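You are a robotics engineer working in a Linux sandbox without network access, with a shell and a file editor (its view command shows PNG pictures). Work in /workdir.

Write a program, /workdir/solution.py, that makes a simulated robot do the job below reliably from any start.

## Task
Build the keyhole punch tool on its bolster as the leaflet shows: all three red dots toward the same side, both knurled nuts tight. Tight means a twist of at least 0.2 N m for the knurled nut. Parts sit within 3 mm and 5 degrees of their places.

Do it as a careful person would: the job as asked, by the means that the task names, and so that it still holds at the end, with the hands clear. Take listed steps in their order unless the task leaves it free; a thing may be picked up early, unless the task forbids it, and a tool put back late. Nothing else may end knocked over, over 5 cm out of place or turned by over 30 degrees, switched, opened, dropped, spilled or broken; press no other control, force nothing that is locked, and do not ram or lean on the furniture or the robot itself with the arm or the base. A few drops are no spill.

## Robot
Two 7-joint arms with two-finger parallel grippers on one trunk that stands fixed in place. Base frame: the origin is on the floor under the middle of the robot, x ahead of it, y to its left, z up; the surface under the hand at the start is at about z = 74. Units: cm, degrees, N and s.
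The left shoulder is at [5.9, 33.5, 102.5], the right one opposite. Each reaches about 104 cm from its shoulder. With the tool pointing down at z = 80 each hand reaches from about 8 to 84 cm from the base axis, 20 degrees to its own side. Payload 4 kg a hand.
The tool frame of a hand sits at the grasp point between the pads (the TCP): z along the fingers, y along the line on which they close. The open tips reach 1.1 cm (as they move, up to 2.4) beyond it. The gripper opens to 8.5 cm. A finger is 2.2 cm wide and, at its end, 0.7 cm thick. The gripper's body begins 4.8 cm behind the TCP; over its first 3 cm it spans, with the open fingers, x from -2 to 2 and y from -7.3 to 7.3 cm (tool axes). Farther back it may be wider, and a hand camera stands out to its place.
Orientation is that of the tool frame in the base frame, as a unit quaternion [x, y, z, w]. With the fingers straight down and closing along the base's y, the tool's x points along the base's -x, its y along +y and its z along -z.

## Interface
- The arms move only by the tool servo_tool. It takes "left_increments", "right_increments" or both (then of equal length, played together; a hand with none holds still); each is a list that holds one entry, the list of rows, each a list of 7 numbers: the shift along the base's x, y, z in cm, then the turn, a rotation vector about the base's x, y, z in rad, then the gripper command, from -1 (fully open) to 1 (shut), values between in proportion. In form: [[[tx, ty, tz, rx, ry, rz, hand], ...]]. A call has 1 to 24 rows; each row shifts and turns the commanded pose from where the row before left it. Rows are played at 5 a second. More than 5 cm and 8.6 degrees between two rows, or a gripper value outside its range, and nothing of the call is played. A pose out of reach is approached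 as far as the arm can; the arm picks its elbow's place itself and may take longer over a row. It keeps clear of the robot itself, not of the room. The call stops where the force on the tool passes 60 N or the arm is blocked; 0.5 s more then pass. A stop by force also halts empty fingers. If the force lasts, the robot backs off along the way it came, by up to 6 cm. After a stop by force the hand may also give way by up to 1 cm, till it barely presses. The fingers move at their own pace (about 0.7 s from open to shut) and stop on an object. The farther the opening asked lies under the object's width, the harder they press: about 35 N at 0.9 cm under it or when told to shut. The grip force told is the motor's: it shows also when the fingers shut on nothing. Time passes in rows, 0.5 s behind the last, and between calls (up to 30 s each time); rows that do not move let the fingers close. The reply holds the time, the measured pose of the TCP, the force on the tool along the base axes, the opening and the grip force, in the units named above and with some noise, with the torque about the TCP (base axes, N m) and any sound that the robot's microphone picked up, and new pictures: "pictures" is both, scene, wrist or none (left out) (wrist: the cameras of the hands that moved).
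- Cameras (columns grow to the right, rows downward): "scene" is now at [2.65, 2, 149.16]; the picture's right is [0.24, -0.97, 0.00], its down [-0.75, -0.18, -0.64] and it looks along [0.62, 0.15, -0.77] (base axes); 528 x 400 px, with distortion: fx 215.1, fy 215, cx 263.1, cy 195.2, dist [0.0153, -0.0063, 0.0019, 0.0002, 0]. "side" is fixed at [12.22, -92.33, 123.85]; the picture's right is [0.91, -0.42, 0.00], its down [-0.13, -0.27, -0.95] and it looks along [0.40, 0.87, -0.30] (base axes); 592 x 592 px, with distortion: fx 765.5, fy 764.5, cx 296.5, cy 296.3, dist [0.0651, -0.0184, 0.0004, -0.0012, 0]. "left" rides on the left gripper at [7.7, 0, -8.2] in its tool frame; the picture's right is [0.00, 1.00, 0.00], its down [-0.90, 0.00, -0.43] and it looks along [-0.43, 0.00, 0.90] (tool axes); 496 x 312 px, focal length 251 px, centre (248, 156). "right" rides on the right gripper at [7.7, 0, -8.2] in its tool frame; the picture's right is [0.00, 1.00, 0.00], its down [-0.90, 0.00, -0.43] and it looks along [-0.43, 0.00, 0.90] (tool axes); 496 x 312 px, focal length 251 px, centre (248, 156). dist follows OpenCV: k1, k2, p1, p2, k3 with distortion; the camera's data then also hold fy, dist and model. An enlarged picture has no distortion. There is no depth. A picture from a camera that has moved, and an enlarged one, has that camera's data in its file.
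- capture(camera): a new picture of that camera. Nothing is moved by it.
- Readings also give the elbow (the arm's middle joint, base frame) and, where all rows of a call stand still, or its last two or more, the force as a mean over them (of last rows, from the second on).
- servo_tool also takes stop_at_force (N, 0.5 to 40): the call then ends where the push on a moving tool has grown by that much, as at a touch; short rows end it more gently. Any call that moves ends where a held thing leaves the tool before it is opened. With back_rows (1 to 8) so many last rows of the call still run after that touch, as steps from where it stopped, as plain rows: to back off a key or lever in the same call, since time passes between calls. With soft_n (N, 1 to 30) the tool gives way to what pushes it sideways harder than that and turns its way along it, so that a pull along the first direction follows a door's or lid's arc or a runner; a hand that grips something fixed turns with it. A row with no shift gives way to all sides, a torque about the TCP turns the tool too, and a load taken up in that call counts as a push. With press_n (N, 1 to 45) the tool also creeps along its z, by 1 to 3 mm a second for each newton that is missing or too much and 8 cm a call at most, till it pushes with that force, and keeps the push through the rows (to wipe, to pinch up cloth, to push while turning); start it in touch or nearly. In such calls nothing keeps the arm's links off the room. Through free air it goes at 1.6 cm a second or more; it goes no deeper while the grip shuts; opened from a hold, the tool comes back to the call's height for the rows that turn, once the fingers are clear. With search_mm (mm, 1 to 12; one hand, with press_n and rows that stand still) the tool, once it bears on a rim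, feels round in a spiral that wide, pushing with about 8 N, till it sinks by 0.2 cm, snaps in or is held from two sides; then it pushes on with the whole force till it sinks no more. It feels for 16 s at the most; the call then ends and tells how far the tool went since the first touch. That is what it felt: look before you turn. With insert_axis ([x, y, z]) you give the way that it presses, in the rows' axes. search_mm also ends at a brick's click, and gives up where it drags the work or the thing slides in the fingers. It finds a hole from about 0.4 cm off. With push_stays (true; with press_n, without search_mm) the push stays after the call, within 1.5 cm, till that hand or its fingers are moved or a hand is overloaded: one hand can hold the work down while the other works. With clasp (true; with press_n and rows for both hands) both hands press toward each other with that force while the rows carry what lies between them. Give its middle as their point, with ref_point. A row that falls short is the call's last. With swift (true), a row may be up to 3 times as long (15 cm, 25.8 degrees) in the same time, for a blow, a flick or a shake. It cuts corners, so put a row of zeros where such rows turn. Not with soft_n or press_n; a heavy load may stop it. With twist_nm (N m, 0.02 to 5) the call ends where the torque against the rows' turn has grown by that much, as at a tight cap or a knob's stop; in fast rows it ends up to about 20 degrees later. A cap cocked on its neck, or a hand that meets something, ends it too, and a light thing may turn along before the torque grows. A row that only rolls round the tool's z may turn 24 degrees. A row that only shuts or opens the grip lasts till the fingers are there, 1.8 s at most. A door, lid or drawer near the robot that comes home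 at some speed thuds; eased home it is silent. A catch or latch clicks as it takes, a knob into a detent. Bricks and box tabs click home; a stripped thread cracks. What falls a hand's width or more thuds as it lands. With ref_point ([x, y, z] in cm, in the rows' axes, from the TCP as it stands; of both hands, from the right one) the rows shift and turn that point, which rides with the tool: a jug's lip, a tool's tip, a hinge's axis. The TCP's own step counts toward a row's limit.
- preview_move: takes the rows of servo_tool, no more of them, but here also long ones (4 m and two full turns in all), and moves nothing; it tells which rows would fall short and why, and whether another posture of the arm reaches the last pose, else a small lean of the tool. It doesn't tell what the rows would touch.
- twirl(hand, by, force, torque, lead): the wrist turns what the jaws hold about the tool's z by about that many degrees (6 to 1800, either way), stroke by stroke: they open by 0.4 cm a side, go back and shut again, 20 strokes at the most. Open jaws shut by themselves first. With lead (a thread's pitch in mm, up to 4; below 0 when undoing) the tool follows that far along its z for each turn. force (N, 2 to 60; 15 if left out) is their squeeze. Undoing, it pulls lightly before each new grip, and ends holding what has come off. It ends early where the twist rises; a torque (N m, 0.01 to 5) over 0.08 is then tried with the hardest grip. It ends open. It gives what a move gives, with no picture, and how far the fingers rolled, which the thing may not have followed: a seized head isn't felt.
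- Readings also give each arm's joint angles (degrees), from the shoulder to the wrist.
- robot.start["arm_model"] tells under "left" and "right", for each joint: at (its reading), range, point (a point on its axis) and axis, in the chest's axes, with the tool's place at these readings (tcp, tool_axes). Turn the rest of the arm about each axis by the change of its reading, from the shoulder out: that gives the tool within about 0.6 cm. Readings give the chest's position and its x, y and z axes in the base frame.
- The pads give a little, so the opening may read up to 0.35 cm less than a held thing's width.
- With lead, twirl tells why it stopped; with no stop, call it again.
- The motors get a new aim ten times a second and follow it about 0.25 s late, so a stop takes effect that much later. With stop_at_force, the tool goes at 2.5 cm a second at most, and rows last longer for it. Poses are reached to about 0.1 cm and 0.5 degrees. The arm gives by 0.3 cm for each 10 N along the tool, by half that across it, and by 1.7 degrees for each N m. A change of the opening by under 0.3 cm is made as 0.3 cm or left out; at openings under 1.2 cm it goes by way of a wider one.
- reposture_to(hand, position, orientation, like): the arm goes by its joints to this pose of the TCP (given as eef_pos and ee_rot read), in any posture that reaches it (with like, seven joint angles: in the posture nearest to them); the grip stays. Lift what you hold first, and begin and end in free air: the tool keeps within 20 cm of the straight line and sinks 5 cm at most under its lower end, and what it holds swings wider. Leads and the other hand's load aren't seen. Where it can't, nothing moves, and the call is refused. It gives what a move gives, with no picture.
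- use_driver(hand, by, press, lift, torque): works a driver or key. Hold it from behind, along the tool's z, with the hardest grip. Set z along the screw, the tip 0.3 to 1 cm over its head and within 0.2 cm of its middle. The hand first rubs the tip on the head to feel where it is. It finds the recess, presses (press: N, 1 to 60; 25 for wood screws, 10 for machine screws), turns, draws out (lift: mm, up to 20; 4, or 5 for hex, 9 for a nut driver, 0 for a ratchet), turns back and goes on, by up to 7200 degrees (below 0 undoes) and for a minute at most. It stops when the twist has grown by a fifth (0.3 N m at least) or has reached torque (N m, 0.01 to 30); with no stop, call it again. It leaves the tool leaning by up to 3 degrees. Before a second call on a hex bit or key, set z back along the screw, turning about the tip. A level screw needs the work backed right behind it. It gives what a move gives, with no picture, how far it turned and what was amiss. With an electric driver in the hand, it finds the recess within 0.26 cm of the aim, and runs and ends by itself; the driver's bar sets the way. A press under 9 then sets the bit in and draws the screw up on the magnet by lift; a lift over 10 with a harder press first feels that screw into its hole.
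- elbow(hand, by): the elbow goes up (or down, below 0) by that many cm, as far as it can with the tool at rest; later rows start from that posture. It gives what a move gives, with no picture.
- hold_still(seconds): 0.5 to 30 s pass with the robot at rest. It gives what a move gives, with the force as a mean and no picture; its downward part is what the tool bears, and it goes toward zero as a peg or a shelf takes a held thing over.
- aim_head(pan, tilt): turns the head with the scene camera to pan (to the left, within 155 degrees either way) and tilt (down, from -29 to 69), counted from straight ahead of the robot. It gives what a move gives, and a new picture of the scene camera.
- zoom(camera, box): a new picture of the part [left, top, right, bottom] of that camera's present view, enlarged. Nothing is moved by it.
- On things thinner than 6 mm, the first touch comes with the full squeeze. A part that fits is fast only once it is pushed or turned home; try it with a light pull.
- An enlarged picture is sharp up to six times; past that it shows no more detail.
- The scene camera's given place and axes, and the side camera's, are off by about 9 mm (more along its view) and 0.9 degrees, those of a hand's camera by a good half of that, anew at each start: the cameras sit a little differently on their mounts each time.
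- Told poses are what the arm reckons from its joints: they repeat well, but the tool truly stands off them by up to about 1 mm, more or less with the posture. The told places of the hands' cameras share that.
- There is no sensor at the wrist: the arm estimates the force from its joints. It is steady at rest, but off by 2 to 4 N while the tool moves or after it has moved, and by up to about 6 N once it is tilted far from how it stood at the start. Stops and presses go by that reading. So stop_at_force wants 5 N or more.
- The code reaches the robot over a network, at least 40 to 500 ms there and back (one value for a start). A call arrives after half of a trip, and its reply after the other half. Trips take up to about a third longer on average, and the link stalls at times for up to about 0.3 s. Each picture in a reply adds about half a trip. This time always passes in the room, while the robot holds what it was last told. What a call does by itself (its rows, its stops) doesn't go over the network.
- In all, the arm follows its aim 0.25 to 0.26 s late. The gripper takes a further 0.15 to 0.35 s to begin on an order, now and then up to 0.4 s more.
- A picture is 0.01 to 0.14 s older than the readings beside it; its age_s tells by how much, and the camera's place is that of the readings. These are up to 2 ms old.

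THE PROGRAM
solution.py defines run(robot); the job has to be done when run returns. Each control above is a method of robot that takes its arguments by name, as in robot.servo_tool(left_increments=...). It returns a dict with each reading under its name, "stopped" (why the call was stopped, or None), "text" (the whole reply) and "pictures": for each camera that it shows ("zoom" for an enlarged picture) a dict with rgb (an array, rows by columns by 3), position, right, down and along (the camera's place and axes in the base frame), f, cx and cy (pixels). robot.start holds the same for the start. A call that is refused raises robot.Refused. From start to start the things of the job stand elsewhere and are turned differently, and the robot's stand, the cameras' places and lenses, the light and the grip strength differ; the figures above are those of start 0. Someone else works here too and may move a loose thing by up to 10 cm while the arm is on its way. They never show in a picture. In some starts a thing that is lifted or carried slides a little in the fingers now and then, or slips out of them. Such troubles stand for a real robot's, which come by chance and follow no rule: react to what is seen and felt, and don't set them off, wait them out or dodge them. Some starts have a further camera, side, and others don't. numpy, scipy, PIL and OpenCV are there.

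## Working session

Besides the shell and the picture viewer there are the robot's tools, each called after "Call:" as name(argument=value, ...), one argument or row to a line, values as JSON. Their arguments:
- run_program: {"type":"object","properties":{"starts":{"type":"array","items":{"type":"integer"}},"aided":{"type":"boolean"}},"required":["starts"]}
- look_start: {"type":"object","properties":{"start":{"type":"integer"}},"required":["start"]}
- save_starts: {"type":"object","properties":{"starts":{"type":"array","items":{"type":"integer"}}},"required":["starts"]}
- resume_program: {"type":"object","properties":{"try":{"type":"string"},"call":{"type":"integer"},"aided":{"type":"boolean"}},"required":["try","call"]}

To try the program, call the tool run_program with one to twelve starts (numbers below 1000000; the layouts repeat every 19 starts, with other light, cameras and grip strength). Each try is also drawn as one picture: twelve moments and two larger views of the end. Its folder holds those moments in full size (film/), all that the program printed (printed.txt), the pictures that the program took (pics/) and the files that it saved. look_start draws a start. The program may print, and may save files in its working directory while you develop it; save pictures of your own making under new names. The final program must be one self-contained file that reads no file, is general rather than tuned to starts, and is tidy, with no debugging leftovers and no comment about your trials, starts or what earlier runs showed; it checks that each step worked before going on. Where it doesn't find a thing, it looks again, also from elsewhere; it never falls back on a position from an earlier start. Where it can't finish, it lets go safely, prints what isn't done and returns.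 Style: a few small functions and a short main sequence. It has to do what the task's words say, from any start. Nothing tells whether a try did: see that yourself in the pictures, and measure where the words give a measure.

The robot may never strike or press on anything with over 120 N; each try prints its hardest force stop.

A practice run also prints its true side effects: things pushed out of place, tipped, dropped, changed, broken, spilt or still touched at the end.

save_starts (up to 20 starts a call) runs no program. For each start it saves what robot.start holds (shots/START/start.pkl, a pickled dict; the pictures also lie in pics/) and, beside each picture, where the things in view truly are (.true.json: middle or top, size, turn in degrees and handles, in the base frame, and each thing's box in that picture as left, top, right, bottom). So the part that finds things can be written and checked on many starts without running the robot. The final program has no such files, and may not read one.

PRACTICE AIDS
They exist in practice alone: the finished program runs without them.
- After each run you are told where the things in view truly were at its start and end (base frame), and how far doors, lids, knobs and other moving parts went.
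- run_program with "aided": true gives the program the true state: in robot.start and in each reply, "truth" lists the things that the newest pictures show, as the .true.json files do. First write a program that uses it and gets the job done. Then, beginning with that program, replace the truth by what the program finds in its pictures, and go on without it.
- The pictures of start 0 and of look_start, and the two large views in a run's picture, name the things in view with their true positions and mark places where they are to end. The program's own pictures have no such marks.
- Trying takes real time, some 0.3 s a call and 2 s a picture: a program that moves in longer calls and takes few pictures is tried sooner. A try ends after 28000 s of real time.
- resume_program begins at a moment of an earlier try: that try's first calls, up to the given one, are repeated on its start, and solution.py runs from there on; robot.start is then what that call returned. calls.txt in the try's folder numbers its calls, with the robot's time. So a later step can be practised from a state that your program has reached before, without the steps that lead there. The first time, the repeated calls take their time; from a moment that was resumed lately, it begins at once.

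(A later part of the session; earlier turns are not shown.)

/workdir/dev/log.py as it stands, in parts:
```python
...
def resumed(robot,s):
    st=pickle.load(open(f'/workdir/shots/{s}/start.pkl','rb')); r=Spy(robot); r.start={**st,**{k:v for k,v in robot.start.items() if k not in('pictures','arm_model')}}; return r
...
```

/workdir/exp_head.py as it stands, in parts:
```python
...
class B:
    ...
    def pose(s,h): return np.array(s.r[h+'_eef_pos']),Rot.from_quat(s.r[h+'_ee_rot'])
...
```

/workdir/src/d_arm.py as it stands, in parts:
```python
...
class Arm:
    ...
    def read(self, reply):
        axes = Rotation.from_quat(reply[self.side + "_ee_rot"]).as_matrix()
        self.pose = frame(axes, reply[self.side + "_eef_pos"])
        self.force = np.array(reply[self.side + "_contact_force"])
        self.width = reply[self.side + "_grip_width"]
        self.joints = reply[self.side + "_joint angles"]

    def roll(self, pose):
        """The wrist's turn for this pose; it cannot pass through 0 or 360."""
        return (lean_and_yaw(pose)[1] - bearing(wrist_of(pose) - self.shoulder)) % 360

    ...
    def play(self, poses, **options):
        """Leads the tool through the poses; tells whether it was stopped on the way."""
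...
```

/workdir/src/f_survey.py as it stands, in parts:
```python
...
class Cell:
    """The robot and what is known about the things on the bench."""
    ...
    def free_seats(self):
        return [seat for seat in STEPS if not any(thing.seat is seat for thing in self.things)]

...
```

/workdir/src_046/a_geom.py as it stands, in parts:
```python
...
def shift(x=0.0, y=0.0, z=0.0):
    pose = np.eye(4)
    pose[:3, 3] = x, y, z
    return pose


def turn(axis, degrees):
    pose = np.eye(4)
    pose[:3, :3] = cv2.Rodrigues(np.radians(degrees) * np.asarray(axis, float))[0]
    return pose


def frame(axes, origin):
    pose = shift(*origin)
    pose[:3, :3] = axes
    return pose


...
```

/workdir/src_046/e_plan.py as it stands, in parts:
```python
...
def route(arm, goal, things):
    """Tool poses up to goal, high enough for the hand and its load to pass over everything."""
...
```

View /workdir/runs/047_start84/film.png

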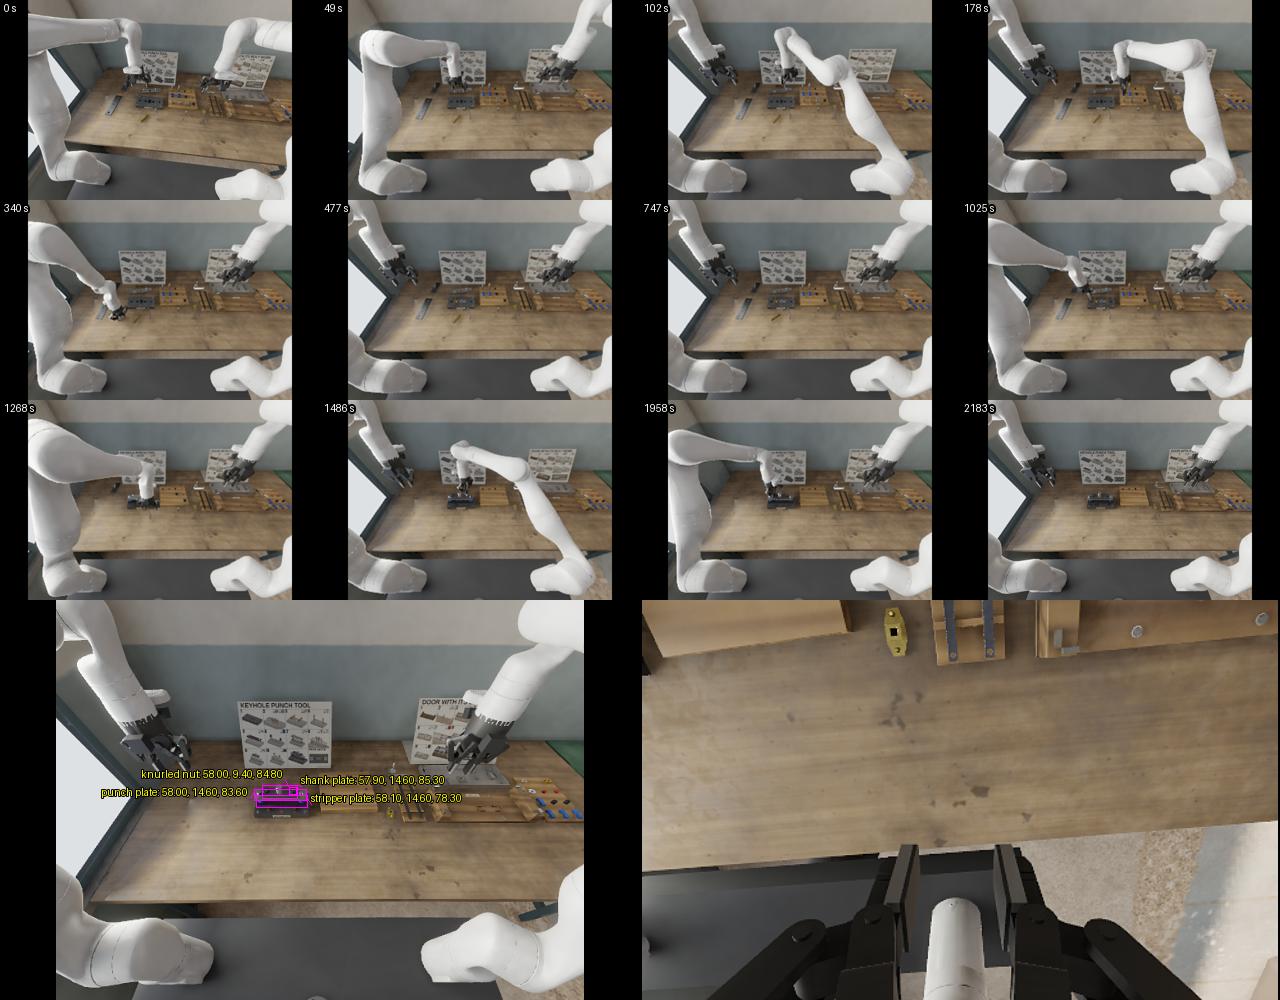

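```bash
cd /workdir && cp -r src src_047 && cp solution.py solution_047.py; ls runs/047_start84 | head; head -c 600 runs/047_start84/calls.txt; echo; grep -n -i -E "block|refus|reach|held|left the" runs/047_start84/calls.txt | cut -c1-260 | head -30
```

```text
calls.txt
film
film.png
pics
printed.txt
solution.py
1 8.2 s reposture_to
2 16.6 s reposture_to
3 18.1 s aim_head
4 18.7 s zoom
5 19.4 s zoom
6 20.1 s zoom
7 20.7 s zoom
8 21.3 s zoom
9 22.0 s zoom
10 36.3 s servo_tool
11 36.7 s zoom
12 42.8 s servo_tool
13 43.2 s zoom
14 49.2 s servo_tool
15 49.6 s zoom
16 55.7 s servo_tool
17 56.2 s zoom
18 62.2 s servo_tool
19 62.6 s zoom
20 67.4 s servo_tool
21 72.9 s servo_tool
22 73.3 s zoom
23 79.4 s servo_tool
24 79.8 s zoom
25 85.9 s servo_tool
26 86.3 s zoom
27 92.4 s servo_tool
28 94.2 s elbow
29 95.5 s servo_tool
30 96.0 s zoom
31 102.0 s servo_tool
32 102.4 s zoom
33 108.1 s servo_tool
34 109.6 s ai
```

```bash
cd /workdir && sed -n 40,175p runs/047_start84/calls.txt | awk '{printf "%s:%s:%s  ", $1,$2,substr($4,1,5)} END {print ""}'; ls runs/047_start84/film; ls runs/047_start84/pics | sed -n 1,200p | grep png | tr '\n' ' ' | cut -c1-1500; cat dev/log.py | head -60; cat build.sh
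```

```text
40:113.5:zoom  41:148.0:servo  42:148.4:zoom  43:150.8:servo  44:151.2:zoom  45:155.2:servo  46:157.3:servo  47:159.9:servo  48:162.3:servo  49:164.2:servo  50:166.7:servo  51:171.5:servo  52:172.0:zoom  53:178.1:servo  54:179.4:servo  55:179.8:zoom  56:208.8:servo  57:210.2:aim_h  58:210.8:zoom  59:211.5:zoom  60:212.1:zoom  61:212.8:zoom  62:213.4:zoom  63:214.1:zoom  64:219.0:servo  65:219.4:zoom  66:225.4:servo  67:226.7:servo  68:227.2:zoom  69:254.5:servo  70:254.9:zoom  71:260.9:servo  72:261.3:zoom  73:267.3:servo  74:267.7:zoom  75:284.1:servo  76:284.6:zoom  77:287.0:servo  78:287.4:zoom  79:291.4:servo  80:293.5:servo  81:296.1:servo  82:301.9:servo  83:305.8:servo  84:306.3:zoom  85:309.0:servo  86:311.1:servo  87:312.9:servo  88:315.4:servo  89:321.1:servo  90:322.7:servo  91:325.2:elbow  92:326.5:servo  93:330.4:servo  94:330.9:zoom  95:333.3:servo  96:333.7:zoom  97:337.7:servo  98:339.6:servo  99:342.1:servo  100:347.9:servo  101:350.0:servo  102:350.5:zoom  103:351.5:zoom  104:354.1:servo  105:357.0:servo  106:359.3:servo  107:361.9:servo  108:362.3:zoom  109:367.1:servo  110:367.6:zoom  111:369.9:servo  112:370.4:zoom  113:374.3:servo  114:376.4:servo  115:379.0:servo  116:383.7:servo  117:384.2:zoom  118:385.1:zoom  119:387.6:servo  120:390.5:servo  121:392.9:servo  122:395.4:servo  123:395.8:zoom  124:401.1:servo  125:401.6:zoom  126:403.9:servo  127:404.3:zoom  128:408.5:servo  129:410.6:servo  130:413.1:servo  131:417.7:servo  132:418.1:zoom  133:419.0:zoom  134:421.5:servo  135:424.4:servo  136:426.8:servo  137:429.3:servo  138:429.7:zoom  139:436.7:servo  140:437.2:zoom  141:439.6:servo  142:440.0:zoom  143:444.0:servo  144:446.1:servo  145:448.6:servo  146:454.4:servo  147:455.8:servo  148:457.9:elbow  149:459.2:servo  150:459.6:zoom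  151:460.7:zoom  152:463.2:servo  153:465.9:servo  154:468.3:servo  155:470.6:servo  156:471.0:zoom  157:477.1:servo  158:483.6:servo  159:486.0:elbow  160:487.4:servo  161:487.8:zoom  162:490.2:servo  163:490.6:zoom  164:494.6:servo  165:496.5:servo  166:499.0:servo  167:503.1:servo  168:504.4:servo  169:506.4:servo  170:510.1:servo  171:513.7:elbow  172:515.1:servo  173:515.5:zoom  174:518.2:servo  175:520.4:servo  
00_0s.png
01_49s.png
02_102s.png
03_178s.png
04_340s.png
05_477s.png
06_747s.png
07_1025s.png
08_1268s.png
09_1486s.png
10_1958s.png
11_2183s.png
000_left.png 000_right.png 000_scene.png 000_side.png 005_scene.png 006_zoom.png 007_zoom.png 008_zoom.png 009_zoom.png 010_zoom.png 011_zoom.png 014_zoom.png 017_zoom.png 020_zoom.png 023_zoom.png 026_zoom.png 031_zoom.png 034_zoom.png 037_zoom.png 042_zoom.png 045_zoom.png 048_scene.png 049_zoom.png 050_zoom.png 051_zoom.png 052_zoom.png 053_zoom.png 054_zoom.png 057_zoom.png 059_zoom.png 069_zoom.png 073_zoom.png 076_scene.png 077_zoom.png 078_zoom.png 079_zoom.png 080_zoom.png 081_zoom.png 082_zoom.png 084_zoom.png 088_zoom.png 091_zoom.png 093_zoom.png 095_zoom.png 098_zoom.png 100_zoom.png 107_zoom.png 118_zoom.png 120_zoom.png 127_zoom.png 128_zoom.png 134_zoom.png 136_zoom.png 138_zoom.png 144_zoom.png 145_zoom.png 150_zoom.png 153_zoom.png 155_zoom.png 160_zoom.png 161_zoom.png 167_zoom.png 169_zoom.png 171_zoom.png 180_zoom.png 181_zoom.png 186_zoom.png 192_zoom.png 194_zoom.png 206_zoom.png 217_zoom.png 220_zoom.png 223_zoom.png 225_zoom.png 229_zoom.png 236_zoom.png 238_zoom.png 250_zoom.png 260_zoom.png 264_zoom.png 268_zoom.png 270_zoom.png 274_zoom.png 282_zoom.png 284_zoom.png 295_zoom.png 298_zoom.png 300_zoom.png 302_zoom.png 307_zoom.png 314_zoom.png 316_zoom.png 328_zoom.png 331_zoom.png 333_zoom.png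 336_zoom.png 340_zoom.png 342_zoom.png 344_zoom.png 349_zoom.png 

# ---- DEV
import pickle,time,re
np.set_printoptions(precision=2,suppress=True,linewidth=200)
LOGF=open('log.txt','w')
def log(*a): print(*a,file=LOGF,flush=True)
class Spy:
    def __init__(s,r): s._r=r; s.start=r.start; s.Refused=r.Refused; s.n=0; s.truth=None; s.last=None; SPY[0]=s
    def __getattr__(s,name):
        f=getattr(s._r,name)
        def g(**k):
            s.n+=1
            try: r=f(**k)
            except s.Refused as e: log(f'  #{s.n} {name} REFUSED {e}'); raise
            s.last=r
            if r.get('truth'): s.truth=r['truth']
            side=k.get('hand') or ('left' if 'left_increments' in k else 'right' if 'right_increments' in k else None)
            if side and side+'_eef_pos' in r:
                o={a:(np.round(b,2).tolist() if not isinstance(b,(str,bool)) else b) for a,b in k.items() if 'incre' not in a and a not in('hand','position','orientation','like')}
                extra=' | '.join(l for l in r['text'].split('\n') if l.strip() and not re.match(r'(time|left_|right_|chest|head pan|(left|right) joints allow)',l)); extra=re.sub('; the commanded pose[^|]*','',extra).replace('the force on the tool changed by as much as was asked','FORCE')
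                log(f"  #{s.n} t{r['time']:.0f} {name[:5]} {side[0]}{len(k.get(side+'_increments',[[]])[0])} {o or ''} p{r[side+'_eef_pos']} F{r[side+'_contact_force']} T{r[side+'_ft_torque']} w{r[side+'_grip_width']} {extra[:400]}")
            return r
        return g
def rgb(v): return (np.clip(cv2.cvtColor(v.lab/np.float32([1,1.5,1.5]),cv2.COLOR_Lab2BGR),0,1)*255).astype(np.uint8)
def draw(v,items,k=1,others=(),blind=True):
    im=cv2.resize(rgb(v),None,fx=k,fy=k)
    for kind,pose in items:
        P=apply(pose,outline(kind,pose,v.eye,5/v.scale(pose[:3,3]))[:,:3])
        if blind: P=P[v.sees(P,others)]
        for a in v.project(P):
            if abs(a).max()<5000: cv2.circle(im,tuple(np.round((a+.5)*k-.5).astype(int).tolist()),0,(0,255,0),-1)
    return im
SN=[0]
def snap(name,v,items,others=(),*extra):
    SN[0]+=1; cv2.imwrite(f'v{SN[0]:03d}_{name}.jpg',draw(v,items,496//v.size[0],others)); log(f'   [v{SN[0]:03d} call {SPY[0].n}]')
    with open('views.pkl','ab') as f: pickle.dump(dict(n=SN[0],name=name,call=v.call,pose=v.pose,told=v.told,items=[(k.name,p) for k,p in items],others=[(t.kind.name,t.pose) for t in others],fingers=[(2*abs(b.kind.solids[0].y)-.75,b.pose) for b in v.blinds],extra=extra),f)
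SPY=[None]
def save(cell):
    pickle.dump(([(t.kind.name,t.pose,STEPS.index(t.seat) if t.seat else None) for t in cell.things],[a.camera_error for a in cell.arms],cell.head_error,None if cell.first_look is None else cell.first_look.astype(np.float16),cell.last_had),open(f'state{cell.robot.n}.pkl','wb'))
def restore(cell,path):
    T,ce,cell.head_error,fl,cell.last_had=pickle.load(open(path,'rb')); cell.first_look=fl.astype(np.float32)
    cell.things=[Thing(K[n],p,None if s is None else STEPS[s]) for n,p,s in T]; cell.bolster,cell.tray=cell.things[:2]
    for a,e in zip(cell.arms,ce): a.camera_error=e
from contextlib import contextmanager
@contextmanager
def logged(cell):
    try: yield
    except Stuck as e: log('TROUBLE',e,f'cpu{time.process_time():.0f}'); raise
    finally: save(cell)
def prepare(cell): cell.robot.cell=cell
def final(cell):
    if not cell.bolster: return
    p=cell.robot.capture(camera='scene')['pictures']['scene']; v=View(p,told_camera(p),cell.head_error)
    p=cell.robot.zoom(camera='scene',box=zoom_box(v.size,v.project(cell.bolster.place[None]+5*Z)))['pictures']['zoom']; cv2.imwrite('final.png',p['rgb'][...,::-1])
    import resource; log('END',f'cpu{time.process_time():.0f} mem',resource.getrusage(0).ru_maxrss>>10,'tight',cell.tight)
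K={k.name:k for k in [*HOLDS,BOLSTER,TRAY,LEAFLET]}
def resumed(robot,s):
    st=pickle.load(open(f'/workdir/shots/{s}/start.pkl','rb')); r=Spy(robot); r.start={**st,**{k:v for k,v in robot.start.items() if k not in('pictures','arm_model')}}; return r
_vi=View.__init__
def _vinit(s,*a,**k): _vi(s,*a,**k); s.call=SPY[0].n
#!/bin/bash
# build.sh [dev files...]
cd /workdir; cat src/*.py "$@" > solution.py; python3 -c "import ast;ast.parse(open('solution.py').read())"
```

```bash
cd /workdir && grep -n repost runs/047_start84/calls.txt; sed -n 175,275p runs/047_start84/calls.txt | awk '{printf "%s:%s:%s  ", $1,$2,substr($4,1,5)} END {print ""}'; sed -n 60,120p dev/log.py; grep -n "DEV$" src/*.py | cut -c1-170
```

```text
1:1 8.2 s reposture_to
2:2 16.6 s reposture_to
175:520.4:servo  176:522.7:servo  177:525.0:servo  178:530.8:servo  179:532.0:servo  180:534.8:elbow  181:536.1:servo  182:541.7:servo  183:542.1:zoom  184:548.1:servo  185:549.4:servo  186:549.8:zoom  187:562.4:servo  188:562.8:zoom  189:568.8:servo  190:569.2:zoom  191:575.2:servo  192:577.2:elbow  193:578.6:servo  194:579.0:zoom  195:590.5:servo  196:592.5:servo  197:598.3:servo  198:600.8:elbow  199:602.1:servo  200:602.5:zoom  201:605.0:servo  202:605.4:zoom  203:609.6:servo  204:611.7:servo  205:614.3:servo  206:618.2:servo  207:619.5:servo  208:621.5:servo  209:625.2:servo  210:628.9:elbow  211:630.2:servo  212:630.6:zoom  213:633.5:servo  214:635.6:servo  215:637.6:servo  216:639.9:servo  217:645.6:servo  218:646.8:servo  219:649.6:elbow  220:651.0:servo  221:656.5:servo  222:657.0:zoom  223:663.0:servo  224:664.3:servo  225:664.7:zoom  226:677.8:servo  227:679.7:elbow  228:681.0:servo  229:681.5:zoom  230:687.5:servo  231:687.9:zoom  232:693.9:servo  233:695.9:elbow  234:697.2:servo  235:697.7:zoom  236:709.0:servo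  237:711.0:servo  238:716.7:servo  239:717.8:servo  240:720.5:elbow  241:721.8:servo  242:722.2:zoom  243:724.7:servo  244:725.1:zoom  245:729.8:servo  246:732.5:servo  247:734.7:servo  248:736.7:servo  249:739.3:servo  250:744.8:servo  251:747.1:elbow  252:748.4:servo  253:754.0:servo  254:754.4:zoom  255:760.3:servo  256:761.7:servo  257:762.1:zoom  258:774.8:servo  259:775.3:zoom  260:781.2:servo  261:781.7:zoom  262:787.6:servo  263:789.5:elbow  264:790.8:servo  265:791.2:zoom  266:802.8:servo  267:804.7:servo  268:810.9:servo  269:812.0:servo  270:814.9:elbow  271:816.2:servo  272:816.7:zoom  273:819.1:servo  274:819.5:zoom  275:823.5:servo  
def _vinit(s,*a,**k): _vi(s,*a,**k); s.call=SPY[0].n
View.__init__=_vinit
def truth_of(kind): return [(t['centre'],t['tilt'],t['yaw']) for t in (SPY[0].truth or []) if t['name']==kind.name]
src/e_plan.py:155:        log('HELD UP')  # DEV
src/f_survey.py:83:    log('fixture', kind.name, pose[:3, 3], round(bearing(pose[:3, 0])), round(share, 2), len(guesses))  # DEV
src/f_survey.py:140:    log('calib', arm.side, len(views), votes, step, bolster.place, bearing(bolster.pose[:3, 0]))  # DEV
src/f_survey.py:193:                log('found', kind.name, pose[:3, 3], round(bearing(pose[:3, 0])), round(share, 2))  # DEV
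src/g_search.py:16:    log('strays', BENCH_GRID[peaks][:, :2].round().tolist(), change[peaks])  # DEV
src/g_search.py:108:    if found: log('inspect', spot, radius, len(views), *[f'{apply(p, kind.middle).round(1)}{p[2, :3].round(2)} {s:.2f}' for p, s in found[:1] + [m for
src/g_search.py:109:    for view in views: snap(f'insp{radius}', view, [(kind, found[0][0] if found else shift(*spot))], near, spot)  # DEV
src/g_search.py:128:            log('FOUND', kind.name, apply(best[0], kind.middle), best[0][:3, 2], round(best[1], 2), truth_of(kind))  # DEV
src/h_steps.py:18:    log('look1', (pose - plan.start)[:3, 3], rotation_between(plan.start, pose), round(share, 2)); p1 = pose  # DEV
src/h_steps.py:19:    snap('look1', view, [(kind, pose)], others)  # DEV
src/h_steps.py:25:        log('look2', (pose - p1)[:3, 3], rotation_between(p1, pose), round(share, 2), pose[:3, 3])  # DEV
src/h_steps.py:26:        snap('look2', view, [(kind, pose)], others)  # DEV
src/h_steps.py:69:    log('base', (move @ pivot - pivot)[:3, 3], rotation_between(np.eye(4), move), round(share, 2)); snap('base', view, [(t.kind, move @ t.pose) for t in
src/h_steps.py:89:    log('held', *[f'{(p - expected)[:3, 3]} {s:.2f}' for p, s in (kept, slid, swung)], round(length(rotation_between(expected, swung[0])), 1))  # DEV
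src/h_steps.py:98:    snap('held', view, [(kind, pose)], [], arm.pose, arm.pose @ arm.load.pose)  # DEV
src/h_steps.py:110:        log('searched', (arm.pose - goal)[:3, 3])  # DEV
src/h_steps.py:132:            log('home', (arm.pose - tool)[:3, 3])  # DEV
src/h_steps.py:153:    log('=====', part.kind.name, 'to seat' if plan.goal.seat else 'aside', plan.goal.pose[:3, 3], plan.arm.side, round(plan.cost, 1), round(plan.width,
src/h_steps.py:226:            log('DRAG', part.kind.name, part.place, way, arm.side, round(cost, 1), tool[:3, 2])  # DEV
src/h_steps.py:248:    log('done', (pose - part.pose)[:3, 3], rotation_between(part.pose, pose), round(share, 2)); snap('done', view, [(part.kind, pose)], others)  # DEV
src/h_steps.py:314:    log('nut', nut.place, arm.side, turned, stopped)  # DEV
src/h_steps.py:340:        log('nut stroke', arm.side, reach, force, (inverse(start) @ pose)[:3, 3], np.array(felt[-1]))  # DEV
src/h_steps.py:401:            with logged(cell):  # DEV
src/h_steps.py:402:                step(cell)  # DEV
src/h_steps.py:403:            continue  # DEV
src/h_steps.py:410:    robot = Spy(robot)  # DEV
src/h_steps.py:412:    prepare(cell)  # DEV
src/h_steps.py:419:    final(cell)  # DEV
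```

```bash
cd /workdir
cat dev/res.py; cat dev/res.txt; cat > dev/short.py <<'EOF'

_os = open_steps
def open_steps(cell):
    return [] if cell.robot.n > 215 or len(cell.free_seats()) <= 12 else _os(cell)
EOF
./build.sh dev/log.py dev/short.py; grep -c "HELD UP" runs/0[2-4]*/log.txt | grep -v ":0"
```

```text
# resume from a saved state (RES = list of (run dir, call)); picks the one whose time matches
def _t(d,n): return float(re.search(rf'#{n} t(\d+)',open(f'/workdir/runs/{d}/log.txt').read())[1])
def run(robot):
    RES=[l.split() for l in open('/workdir/dev/res.txt')]
    d,n=min(RES,key=lambda r:abs(_t(*r)-robot.start['time'])); s=int(d.split('start')[1])
    robot=resumed(robot,s); cell=Cell(robot); prepare(cell); restore(cell,f'/workdir/runs/{d}/state{n}.pkl')
    for a in cell.arms: a.opening=a.width
    try: build(cell)
    except (Stuck,robot.Refused) as e: print('Stopped',e)
    with suppress(Stuck,robot.Refused): make_way(cell)
    final(cell)
017_start17 265
017_start1 516
017_start9 342
```

Call:
run_program(
  starts=[84],
  aided=true,
)

```text
start 84: the program ran to its end; ended at 429 s after 141 calls; force stops 0; side effects: none; picture: runs/048_start84/film.png
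truly, at the start (base frame, cm): keyhole die middle [58.4, -15.8, 77.9], turned -88.0 degrees; keyhole punch middle [43.0, 6.3, 76.5], turned -95.0 degrees; stripper plate middle [53.3, 44.4, 74.4], turned -7.0 degrees; punch plate middle [72.2, 16.8, 75.9], turned 100.0 degrees; shank plate middle [77.1, 41.0, 75.9], turned -9.0 degrees; guide pillar middle [72.4, -3.8, 79.0], turned -88.0 degrees; round die middle [58.0, -4.2, 77.9], turned -88.0 degrees; stock guide middle [43.2, 16.6, 74.5], turned -124.0 degrees; die spring middle [65.2, -4.0, 78.3], turned -88.0 degrees; round punch middle [49.7, -15.2, 76.5], turned 9.0 degrees; guide pillar middle [72.6, -9.6, 79.0], turned -88.0 degrees; round die middle [58.2, -10.0, 77.9], turned -88.0 degrees; stock guide middle [78.5, 18.1, 74.5], turned 1.0 degrees; die spring middle [65.4, -9.8, 78.3], turned -88.0 degrees; round punch middle [49.7, 8.3, 76.5], turned -172.0 degrees; knurled nut middle [58.5, -21.6, 77.4], turned -88.0 degrees
truly, at the end (base frame, cm): keyhole die middle [58.0, 14.5, 76.5], turned -90.0 degrees; keyhole punch middle [43.0, 6.3, 76.5], turned -95.0 degrees; stripper plate middle [53.3, 44.4, 74.4], turned -7.0 degrees; punch plate middle [72.2, 16.8, 75.9], turned 100.0 degrees; shank plate middle [77.1, 41.0, 75.9], turned -9.0 degrees; guide pillar middle [72.4, -3.8, 79.0], turned -88.0 degrees; round die middle [58.0, 17.7, 76.5], turned -135.0 degrees; stock guide middle [58.0, 9.3, 77.3], turned -90.0 degrees; die spring middle [65.2, -4.0, 78.3], turned -88.0 degrees; round punch middle [49.7, -15.2, 76.5], turned 9.0 degrees; guide pillar middle [72.6, -9.6, 79.0], turned -88.0 degrees; round die middle [58.0, 11.3, 76.5], turned -135.0 degrees; stock guide middle [58.0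, 19.7, 77.3], turned -90.0 degrees; die spring middle [65.4, -9.8, 78.3], turned -88.0 degrees; round punch middle [49.7, 8.3, 76.5], turned -172.0 degrees; knurled nut middle [58.6, -21.6, 77.4], turned -88.0 degrees
Trying again, as the fingers met something beside the keyhole die.
```

```bash
cd /workdir && grep -n "=====\|TROUBLE\|calib" runs/048_start84/log.txt | cut -c1-220; L=$(grep -n "===== stock" runs/048_start84/log.txt | tail -1 | cut -d: -f1); sed -n "$L,\$p" runs/048_start84/log.txt | cut -c1-260; L=$(grep -n "===== keyhole die" runs/048_start84/log.txt | head -1 | cut -d: -f1); sed -n "$L,$((L+14))p" runs/048_start84/log.txt | cut -c1-260
```

```text
9:calib left 5 5 [ 0.32  0.31 -0.27  0.31 -0.16 -0.21  0.49 -1.51 -0.   -0.    0.   -0.39] [57.98 14.51 74.  ] -90.1601335661116
18:calib right 5 5 [ 0.13 -0.12 -1.31  0.42  0.06  0.05 -0.   -0.04 -0.    0.   -0.    0.27] [57.94 14.52 74.  ] -89.88887958820798
38:===== keyhole die to seat [57.94 14.52 75.4 ] right 3.4 2.6 up 1.0 1.0 lean 8 7
49:TROUBLE the fingers met something beside the keyhole die cpu80
64:===== keyhole die to seat [57.94 14.52 75.4 ] right 3.4 2.6 up 1.0 1.0 lean 7 7
86:===== round die to seat [57.93 17.72 75.4 ] left 1.8 2.2 up 1.0 1.0 lean 0 0
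109:===== round die to seat [57.95 11.32 75.4 ] left 2.2 2.2 up 1.0 1.0 lean 0 0
131:===== stock guide to seat [57.93 19.72 76.8 ] left 6.2 8.0 up 1.0 1.0 lean 15 15
154:===== stock guide to seat [57.95  9.32 76.8 ] right 3.1 8.0 up 1.0 1.0 lean 0 0
===== stock guide to seat [57.95  9.32 76.8 ] right 3.1 8.0 up 1.0 1.0 lean 0 0
  #122 t385 servo l24  p[43.79, 36.92, 111.01] F[0.9, 0.1, -0.5] T[0.03, 0.1, 0.1] w8.52 
  #123 t391 servo r24  p[43.1, 16.61, 83.43] F[0.5, -0.3, 0.3] T[0.07, 0.14, 0.04] w8.52 
look1 [-0.07  0.01 -0.02] [-0.03  0.02  0.07] 0.82
   [v028 call 124]
  #125 t394 servo r6  p[43.08, 16.59, 79.45] F[-0.5, 0.0, 1.3] T[-0.01, 0.02, 0.12] w8.52 
look2 [-0.02  0.   -0.01] [-0.02  0.01  0.01] 0.85 [43.09 16.6  73.98]
   [v029 call 126]
  #127 t399 servo r15 {'stop_at_force': 8} p[43.16, 16.59, 75.49] F[-1.2, 0.5, -0.1] T[0.0, -0.17, -0.05] w8.52 
  #128 t401 servo r3  p[43.17, 16.6, 75.51] F[-1.2, 0.6, 0.0] T[0.0, -0.13, -0.03] w8.01 
  #129 t403 servo r8  p[43.14, 16.59, 78.96] F[-1.0, -0.6, -1.7] T[-0.07, -0.21, -0.03] w8.01 
  #130 t408 servo r19  p[57.96, 9.34, 81.3] F[-0.2, 0.7, -0.2] T[-0.15, 0.15, 0.05] w8.01 
held [-0.   -0.01 -0.03] 0.82 [-0.   -0.01 -0.04] 0.70 [-0.01 -0.06 -0.08] 0.83 2.5
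   [v030 call 131]
base [-0.03 -0.01 -0.02] [-0.01  0.    0.03] 0.78
   [v031 call 132]
  #133 t412 servo r6 {'stop_at_force': 10} p[58.01, 9.33, 79.73] F[-1.3, -0.7, -0.1] T[0.08, -0.03, -0.03] w8.01 
  #134 t414 servo r9 {'stop_at_force': 8} p[57.97, 9.31, 79.04] F[-1.8, -0.9, 0.3] T[0.15, -0.04, 0.07] w8.01 stopped in row 6 (right hand): FORCE
  #135 t416 servo r7 {'stop_at_force': 8} p[57.97, 9.33, 78.33] F[-3.4, -2.3, 5.1] T[0.14, -0.44, 0.01] w8.01 
home [ 0.04 -0.01 -0.06]
  #136 t419 servo r3  p[57.97, 9.32, 78.33] F[-1.3, -1.1, 0.6] T[0.25, -0.17, -0.06] w8.52 
  #137 t421 servo r7  p[57.96, 9.39, 82.24] F[-0.7, 0.5, -1.4] T[-0.25, 0.04, 0.03] w8.52 
done [ 0.06  0.02 -0.01] [ 0.07 -0.    0.02] 0.71
   [v032 call 138]
  #139 t428 servo r24  p[43.56, -36.85, 111.02] F[-0.8, 1.9, -0.9] T[-0.3, -0.21, -0.13] w8.52 
END cpu123 mem 236 tight []
===== keyhole die to seat [57.94 14.52 75.4 ] right 3.4 2.6 up 1.0 1.0 lean 8 7
  #41 t150 servo r17  p[58.3, -15.79, 88.74] F[-0.2, 0.0, -0.3] T[-0.08, 0.08, 0.06] w8.52 
look1 [-0.05 -0.01  0.  ] [0.   0.01 0.04] 0.85
   [v001 call 42]
  #43 t153 servo r6  p[58.22, -15.83, 84.73] F[-0.9, 0.1, 1.4] T[0.06, -0.14, -0.01] w3.6 
look2 [-0.01  0.01 -0.  ] [-0.    0.02 -0.07] 0.89 [ 58.3 -15.8  76.8]
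   [v002 call 44]
  #45 t158 servo r14 {'stop_at_force': 8} p[58.22, -15.79, 81.06] F[-2.1, 1.5, 7.0] T[-0.32, 0.0, 0.05] w3.6 
  #46 t160 servo r4 {'stop_at_force': 8} p[58.23, -15.79, 81.06] F[-2.1, 1.5, 7.0] T[-0.3, -0.01, 0.03] w3.6 
  #47 t162 servo r3  p[58.21, -15.81, 81.06] F[-0.1, 1.3, 1.5] T[-0.2, 0.05, 0.02] w4.4 
  #48 t165 servo r9  p[58.27, -15.81, 86.78] F[0.1, 0.3, -1.0] T[-0.1, 0.06, -0.05] w4.4 
TROUBLE the fingers met something beside the keyhole die cpu80
  #49 t169 servo r16  p[58.2, -15.8, 90.65] F[-0.1, -0.3, -0.9] T[0.13, 0.05, -0.01] w8.52 
  #51 t176 servo r24  p[58.21, -15.77, 90.64] F[0.7, -0.6, -0.2] T[0.06, 0.13, 0.03] w8.52 
  #52 t177 servo r2  p[58.21, -15.77, 90.64] F[0.7, -0.6, -0.2] T[0.07, 0.15, 0.03] w8.52 
```

```bash
cd /workdir && cat > solution.py <<'EOF'
def run(robot):
    print(robot.start["text"][:1500])
    print(robot.start["stopped"])
EOF
```

```text
(no output)
```

Call:
resume_program(
  try="047_start84",
  call=167,
  aided=true,
)

```text
start 84: the program ran to its end; ended at 503 s after 0 calls; force stops 0; side effects: press strip0 is still touched; picture: runs/049_start84/film.png
truly, at the start (base frame, cm): keyhole die middle [58.4, -15.8, 77.9], turned -88.0 degrees; keyhole punch middle [43.0, 6.3, 76.5], turned -95.0 degrees; stripper plate middle [53.3, 44.4, 74.4], turned -7.0 degrees; punch plate middle [72.2, 16.8, 75.9], turned 100.0 degrees; shank plate middle [77.1, 41.0, 75.9], turned -9.0 degrees; guide pillar middle [72.4, -3.8, 79.0], turned -88.0 degrees; round die middle [58.0, -4.2, 77.9], turned -88.0 degrees; stock guide middle [43.2, 16.6, 74.5], turned -124.0 degrees; die spring middle [65.2, -4.0, 78.3], turned -88.0 degrees; round punch middle [49.7, -15.2, 76.5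], turned 9.0 degrees; guide pillar middle [72.6, -9.6, 79.0], turned -88.0 degrees; round die middle [58.2, -10.0, 77.9], turned -88.0 degrees; stock guide middle [78.5, 18.1, 74.5], turned 1.0 degrees; die spring middle [65.4, -9.8, 78.3], turned -88.0 degrees; round punch middle [49.7, 8.3, 76.5], turned -172.0 degrees; knurled nut middle [58.5, -21.6, 77.4], turned -88.0 degrees
truly, at the end (base frame, cm): keyhole die middle [58.0, 14.5, 76.5], turned -90.0 degrees; keyhole punch middle [43.0, 6.3, 76.5], turned -95.0 degrees; stripper plate middle [53.3, 44.4, 74.4], turned -7.0 degrees; punch plate middle [72.2, 16.8, 75.9], turned 100.0 degrees; shank plate middle [77.1, 41.0, 75.9], turned -9.0 degrees; guide pillar middle [72.4, -3.8, 79.0], turned -88.0 degrees; round die middle [58.0, 17.7, 76.5], turned -135.0 degrees; stock guide middle [51.1, 12.6, 83.0], turned -106.0 degrees; die spring middle [65.2, -4.0, 78.3], turned -88.0 degrees; round punch middle [49.7, -15.2, 76.5], turned 9.0 degrees; guide pillar middle [72.6, -9.6, 79.0], turned -88.0 degrees; round die middle [58.0, 11.3, 76.5], turned -136.0 degrees; stock guide middle [58.0, 19.7, 77.3], turned -90.0 degrees; die spring middle [65.4, -9.8, 78.3], turned -88.0 degrees; round punch middle [49.7, 8.3, 76.5], turned -172.0 degrees; knurled nut middle [58.5, -21.6, 77.4], turned -88.0 degrees
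time: 503.1
left_eef_pos: [43.73, 36.82, 111.04]
left_ee_rot: [0.999, 0.043, 0.001, -0.002]
left_contact_force: [0.2, -0.1, 0.3]
left_ft_torque: [0.01, 0.04, 0.16]
left_grip_width: 8.52
left_gripper_force: 0.0
left_joint angles: [3.5, 8.7, 11.3, 85.2, -1.5, 86.1, 2.8]
left_elbow: [12.49, 33.21, 144.09]
right_eef_pos: [51.05, 12.6, 83.99]
right_ee_rot: [0.801, 0.598, -0.001, -0.002]
right_contact_force: [-0.3, 1.0, -1.1]
right_ft_torque: [-0.12, 0.09, -0.06]
right_grip_width: 8.01
right_gripper_force: 36.9
right_joint angles: [23.8, 83.6, -100.1, 53.6, -89.5, -102.0, 175.6]
right_elbow: [44.69, -17.29, 107.8]
right hand out of reach, approached as far as the arm can: row 10 (row 10: joint 7 at its end (1 is at the shoulder); short by 2.7 cm and 6.0 degrees)
right joints allow a turn about the tool's z of: [350.0, 0.0]
chest position: [-0.01, 0.01, 102.47]
chest axes: [[1.0, 0.0, 0.0], [0.0, 1.0, 0.0], [0.0, 0.0, 1.0]]
head pan, tilt: [-0.1, 50.0]
None
```

```bash
cd /workdir && cat > dev/e20.py <<'EOF'

def run(robot):
    robot = resumed(robot, 8); cell = Cell(robot)
    a = cell.arms[1]
    print('start', a.joints, a.pose[:3, 3], robot.start['right_elbow'])
    goal = shift(43.1, 16.6, 83.4) @ turn(Z, -18) @ frame(Rotation.from_quat([0.801, 0.598, 0, 0]).as_matrix(), (0, 0, 0))
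    way = route(a, goal, [])
    print(len(way), a.roll(goal))
    for i in range(0, len(way), 24):
        print(a.play(way[i:i + 24]), a.joints, robot.last['right_elbow'], a.pose[:3, 3])
    r = robot.elbow(hand='right', by=20); a.read(r)
    print('elbow', a.joints, r['right_elbow'])
    print(robot.start['arm_model']['right']['range'])
EOF
ls shots | tr '\n' ' '; ./build.sh dev/log.py dev/e20.py
```

```text
0 1 10 11 12 13 14 15 16 17 18 2 3 4 5 6 7 8 9 
```

Call:
resume_program(
  try="047_start84",
  call=157,
  aided=true,
)

```text
start 84: the program ran to its end; ended at 486 s after 2 calls; force stops 0; side effects: none; picture: runs/050_start84/film.png
truly, at the start (base frame, cm): keyhole die middle [58.4, -15.8, 77.9], turned -88.0 degrees; keyhole punch middle [43.0, 6.3, 76.5], turned -95.0 degrees; stripper plate middle [53.3, 44.4, 74.4], turned -7.0 degrees; punch plate middle [72.2, 16.8, 75.9], turned 100.0 degrees; shank plate middle [77.1, 41.0, 75.9], turned -9.0 degrees; guide pillar middle [72.4, -3.8, 79.0], turned -88.0 degrees; round die middle [58.0, -4.2, 77.9], turned -88.0 degrees; stock guide middle [43.2, 16.6, 74.5], turned -124.0 degrees; die spring middle [65.2, -4.0, 78.3], turned -88.0 degrees; round punch middle [49.7, -15.2, 76.5], turned 9.0 degrees; guide pillar middle [72.6, -9.6, 79.0], turned -88.0 degrees; round die middle [58.2, -10.0, 77.9], turned -88.0 degrees; stock guide middle [78.5, 18.1, 74.5], turned 1.0 degrees; die spring middle [65.4, -9.8, 78.3], turned -88.0 degrees; round punch middle [49.7, 8.3, 76.5], turned -172.0 degrees; knurled nut middle [58.5, -21.6, 77.4], turned -88.0 degrees
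truly, at the end (base frame, cm): keyhole die middle [58.0, 14.5, 76.5], turned -90.0 degrees; keyhole punch middle [43.0, 6.3, 76.5], turned -95.0 degrees; stripper plate middle [53.3, 44.4, 74.4], turned -7.0 degrees; punch plate middle [72.2, 16.8, 75.9], turned 100.0 degrees; shank plate middle [77.1, 41.0, 75.9], turned -9.0 degrees; guide pillar middle [72.4, -3.8, 79.0], turned -88.0 degrees; round die middle [58.0, 17.7, 76.5], turned -135.0 degrees; stock guide middle [43.2, 16.6, 74.5], turned -124.0 degrees; die spring middle [65.2, -4.0, 78.3], turned -88.0 degrees; round punch middle [49.7, -15.2, 76.5], turned 9.0 degrees; guide pillar middle [72.6, -9.6, 79.0], turned -88.0 degrees; round die middle [58.0, 11.3, 76.5], turned -136.0 degrees; stock guide middle [58.0, 19.7, 77.3], turned -90.0 degrees; die spring middle [65.4, -9.8, 78.3], turned -88.0 degrees; round punch middle [49.7, 8.3, 76.5], turned -172.0 degrees; knurled nut middle [58.5, -21.6, 77.4], turned -88.0 degrees
start [-45.3, 14.5, -51.7, 83.7, -168.7, -87.3, 169.3] [ 43.67 -36.78 111.  ] [12.5, -40.7, 143.31]
24 182.26210821342215
False [30.7, 66.5, -61.8, 61.6, -124.4, -78.9, 152.3] [39.41, -14.2, 119.81] [43.05 16.64 83.4 ]
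elbow [42.8, 55.2, -24.0, 62.3, -158.5, -66.3, 169.2] [31.61, -10.12, 126.72]
[[-175.0, 175.0], [-126.0, 126.0], [-175.0, 175.0], [2.0, 145.0], [-175.0, 175.0], [-117.0, 117.0], [-175.0, 175.0]]
```

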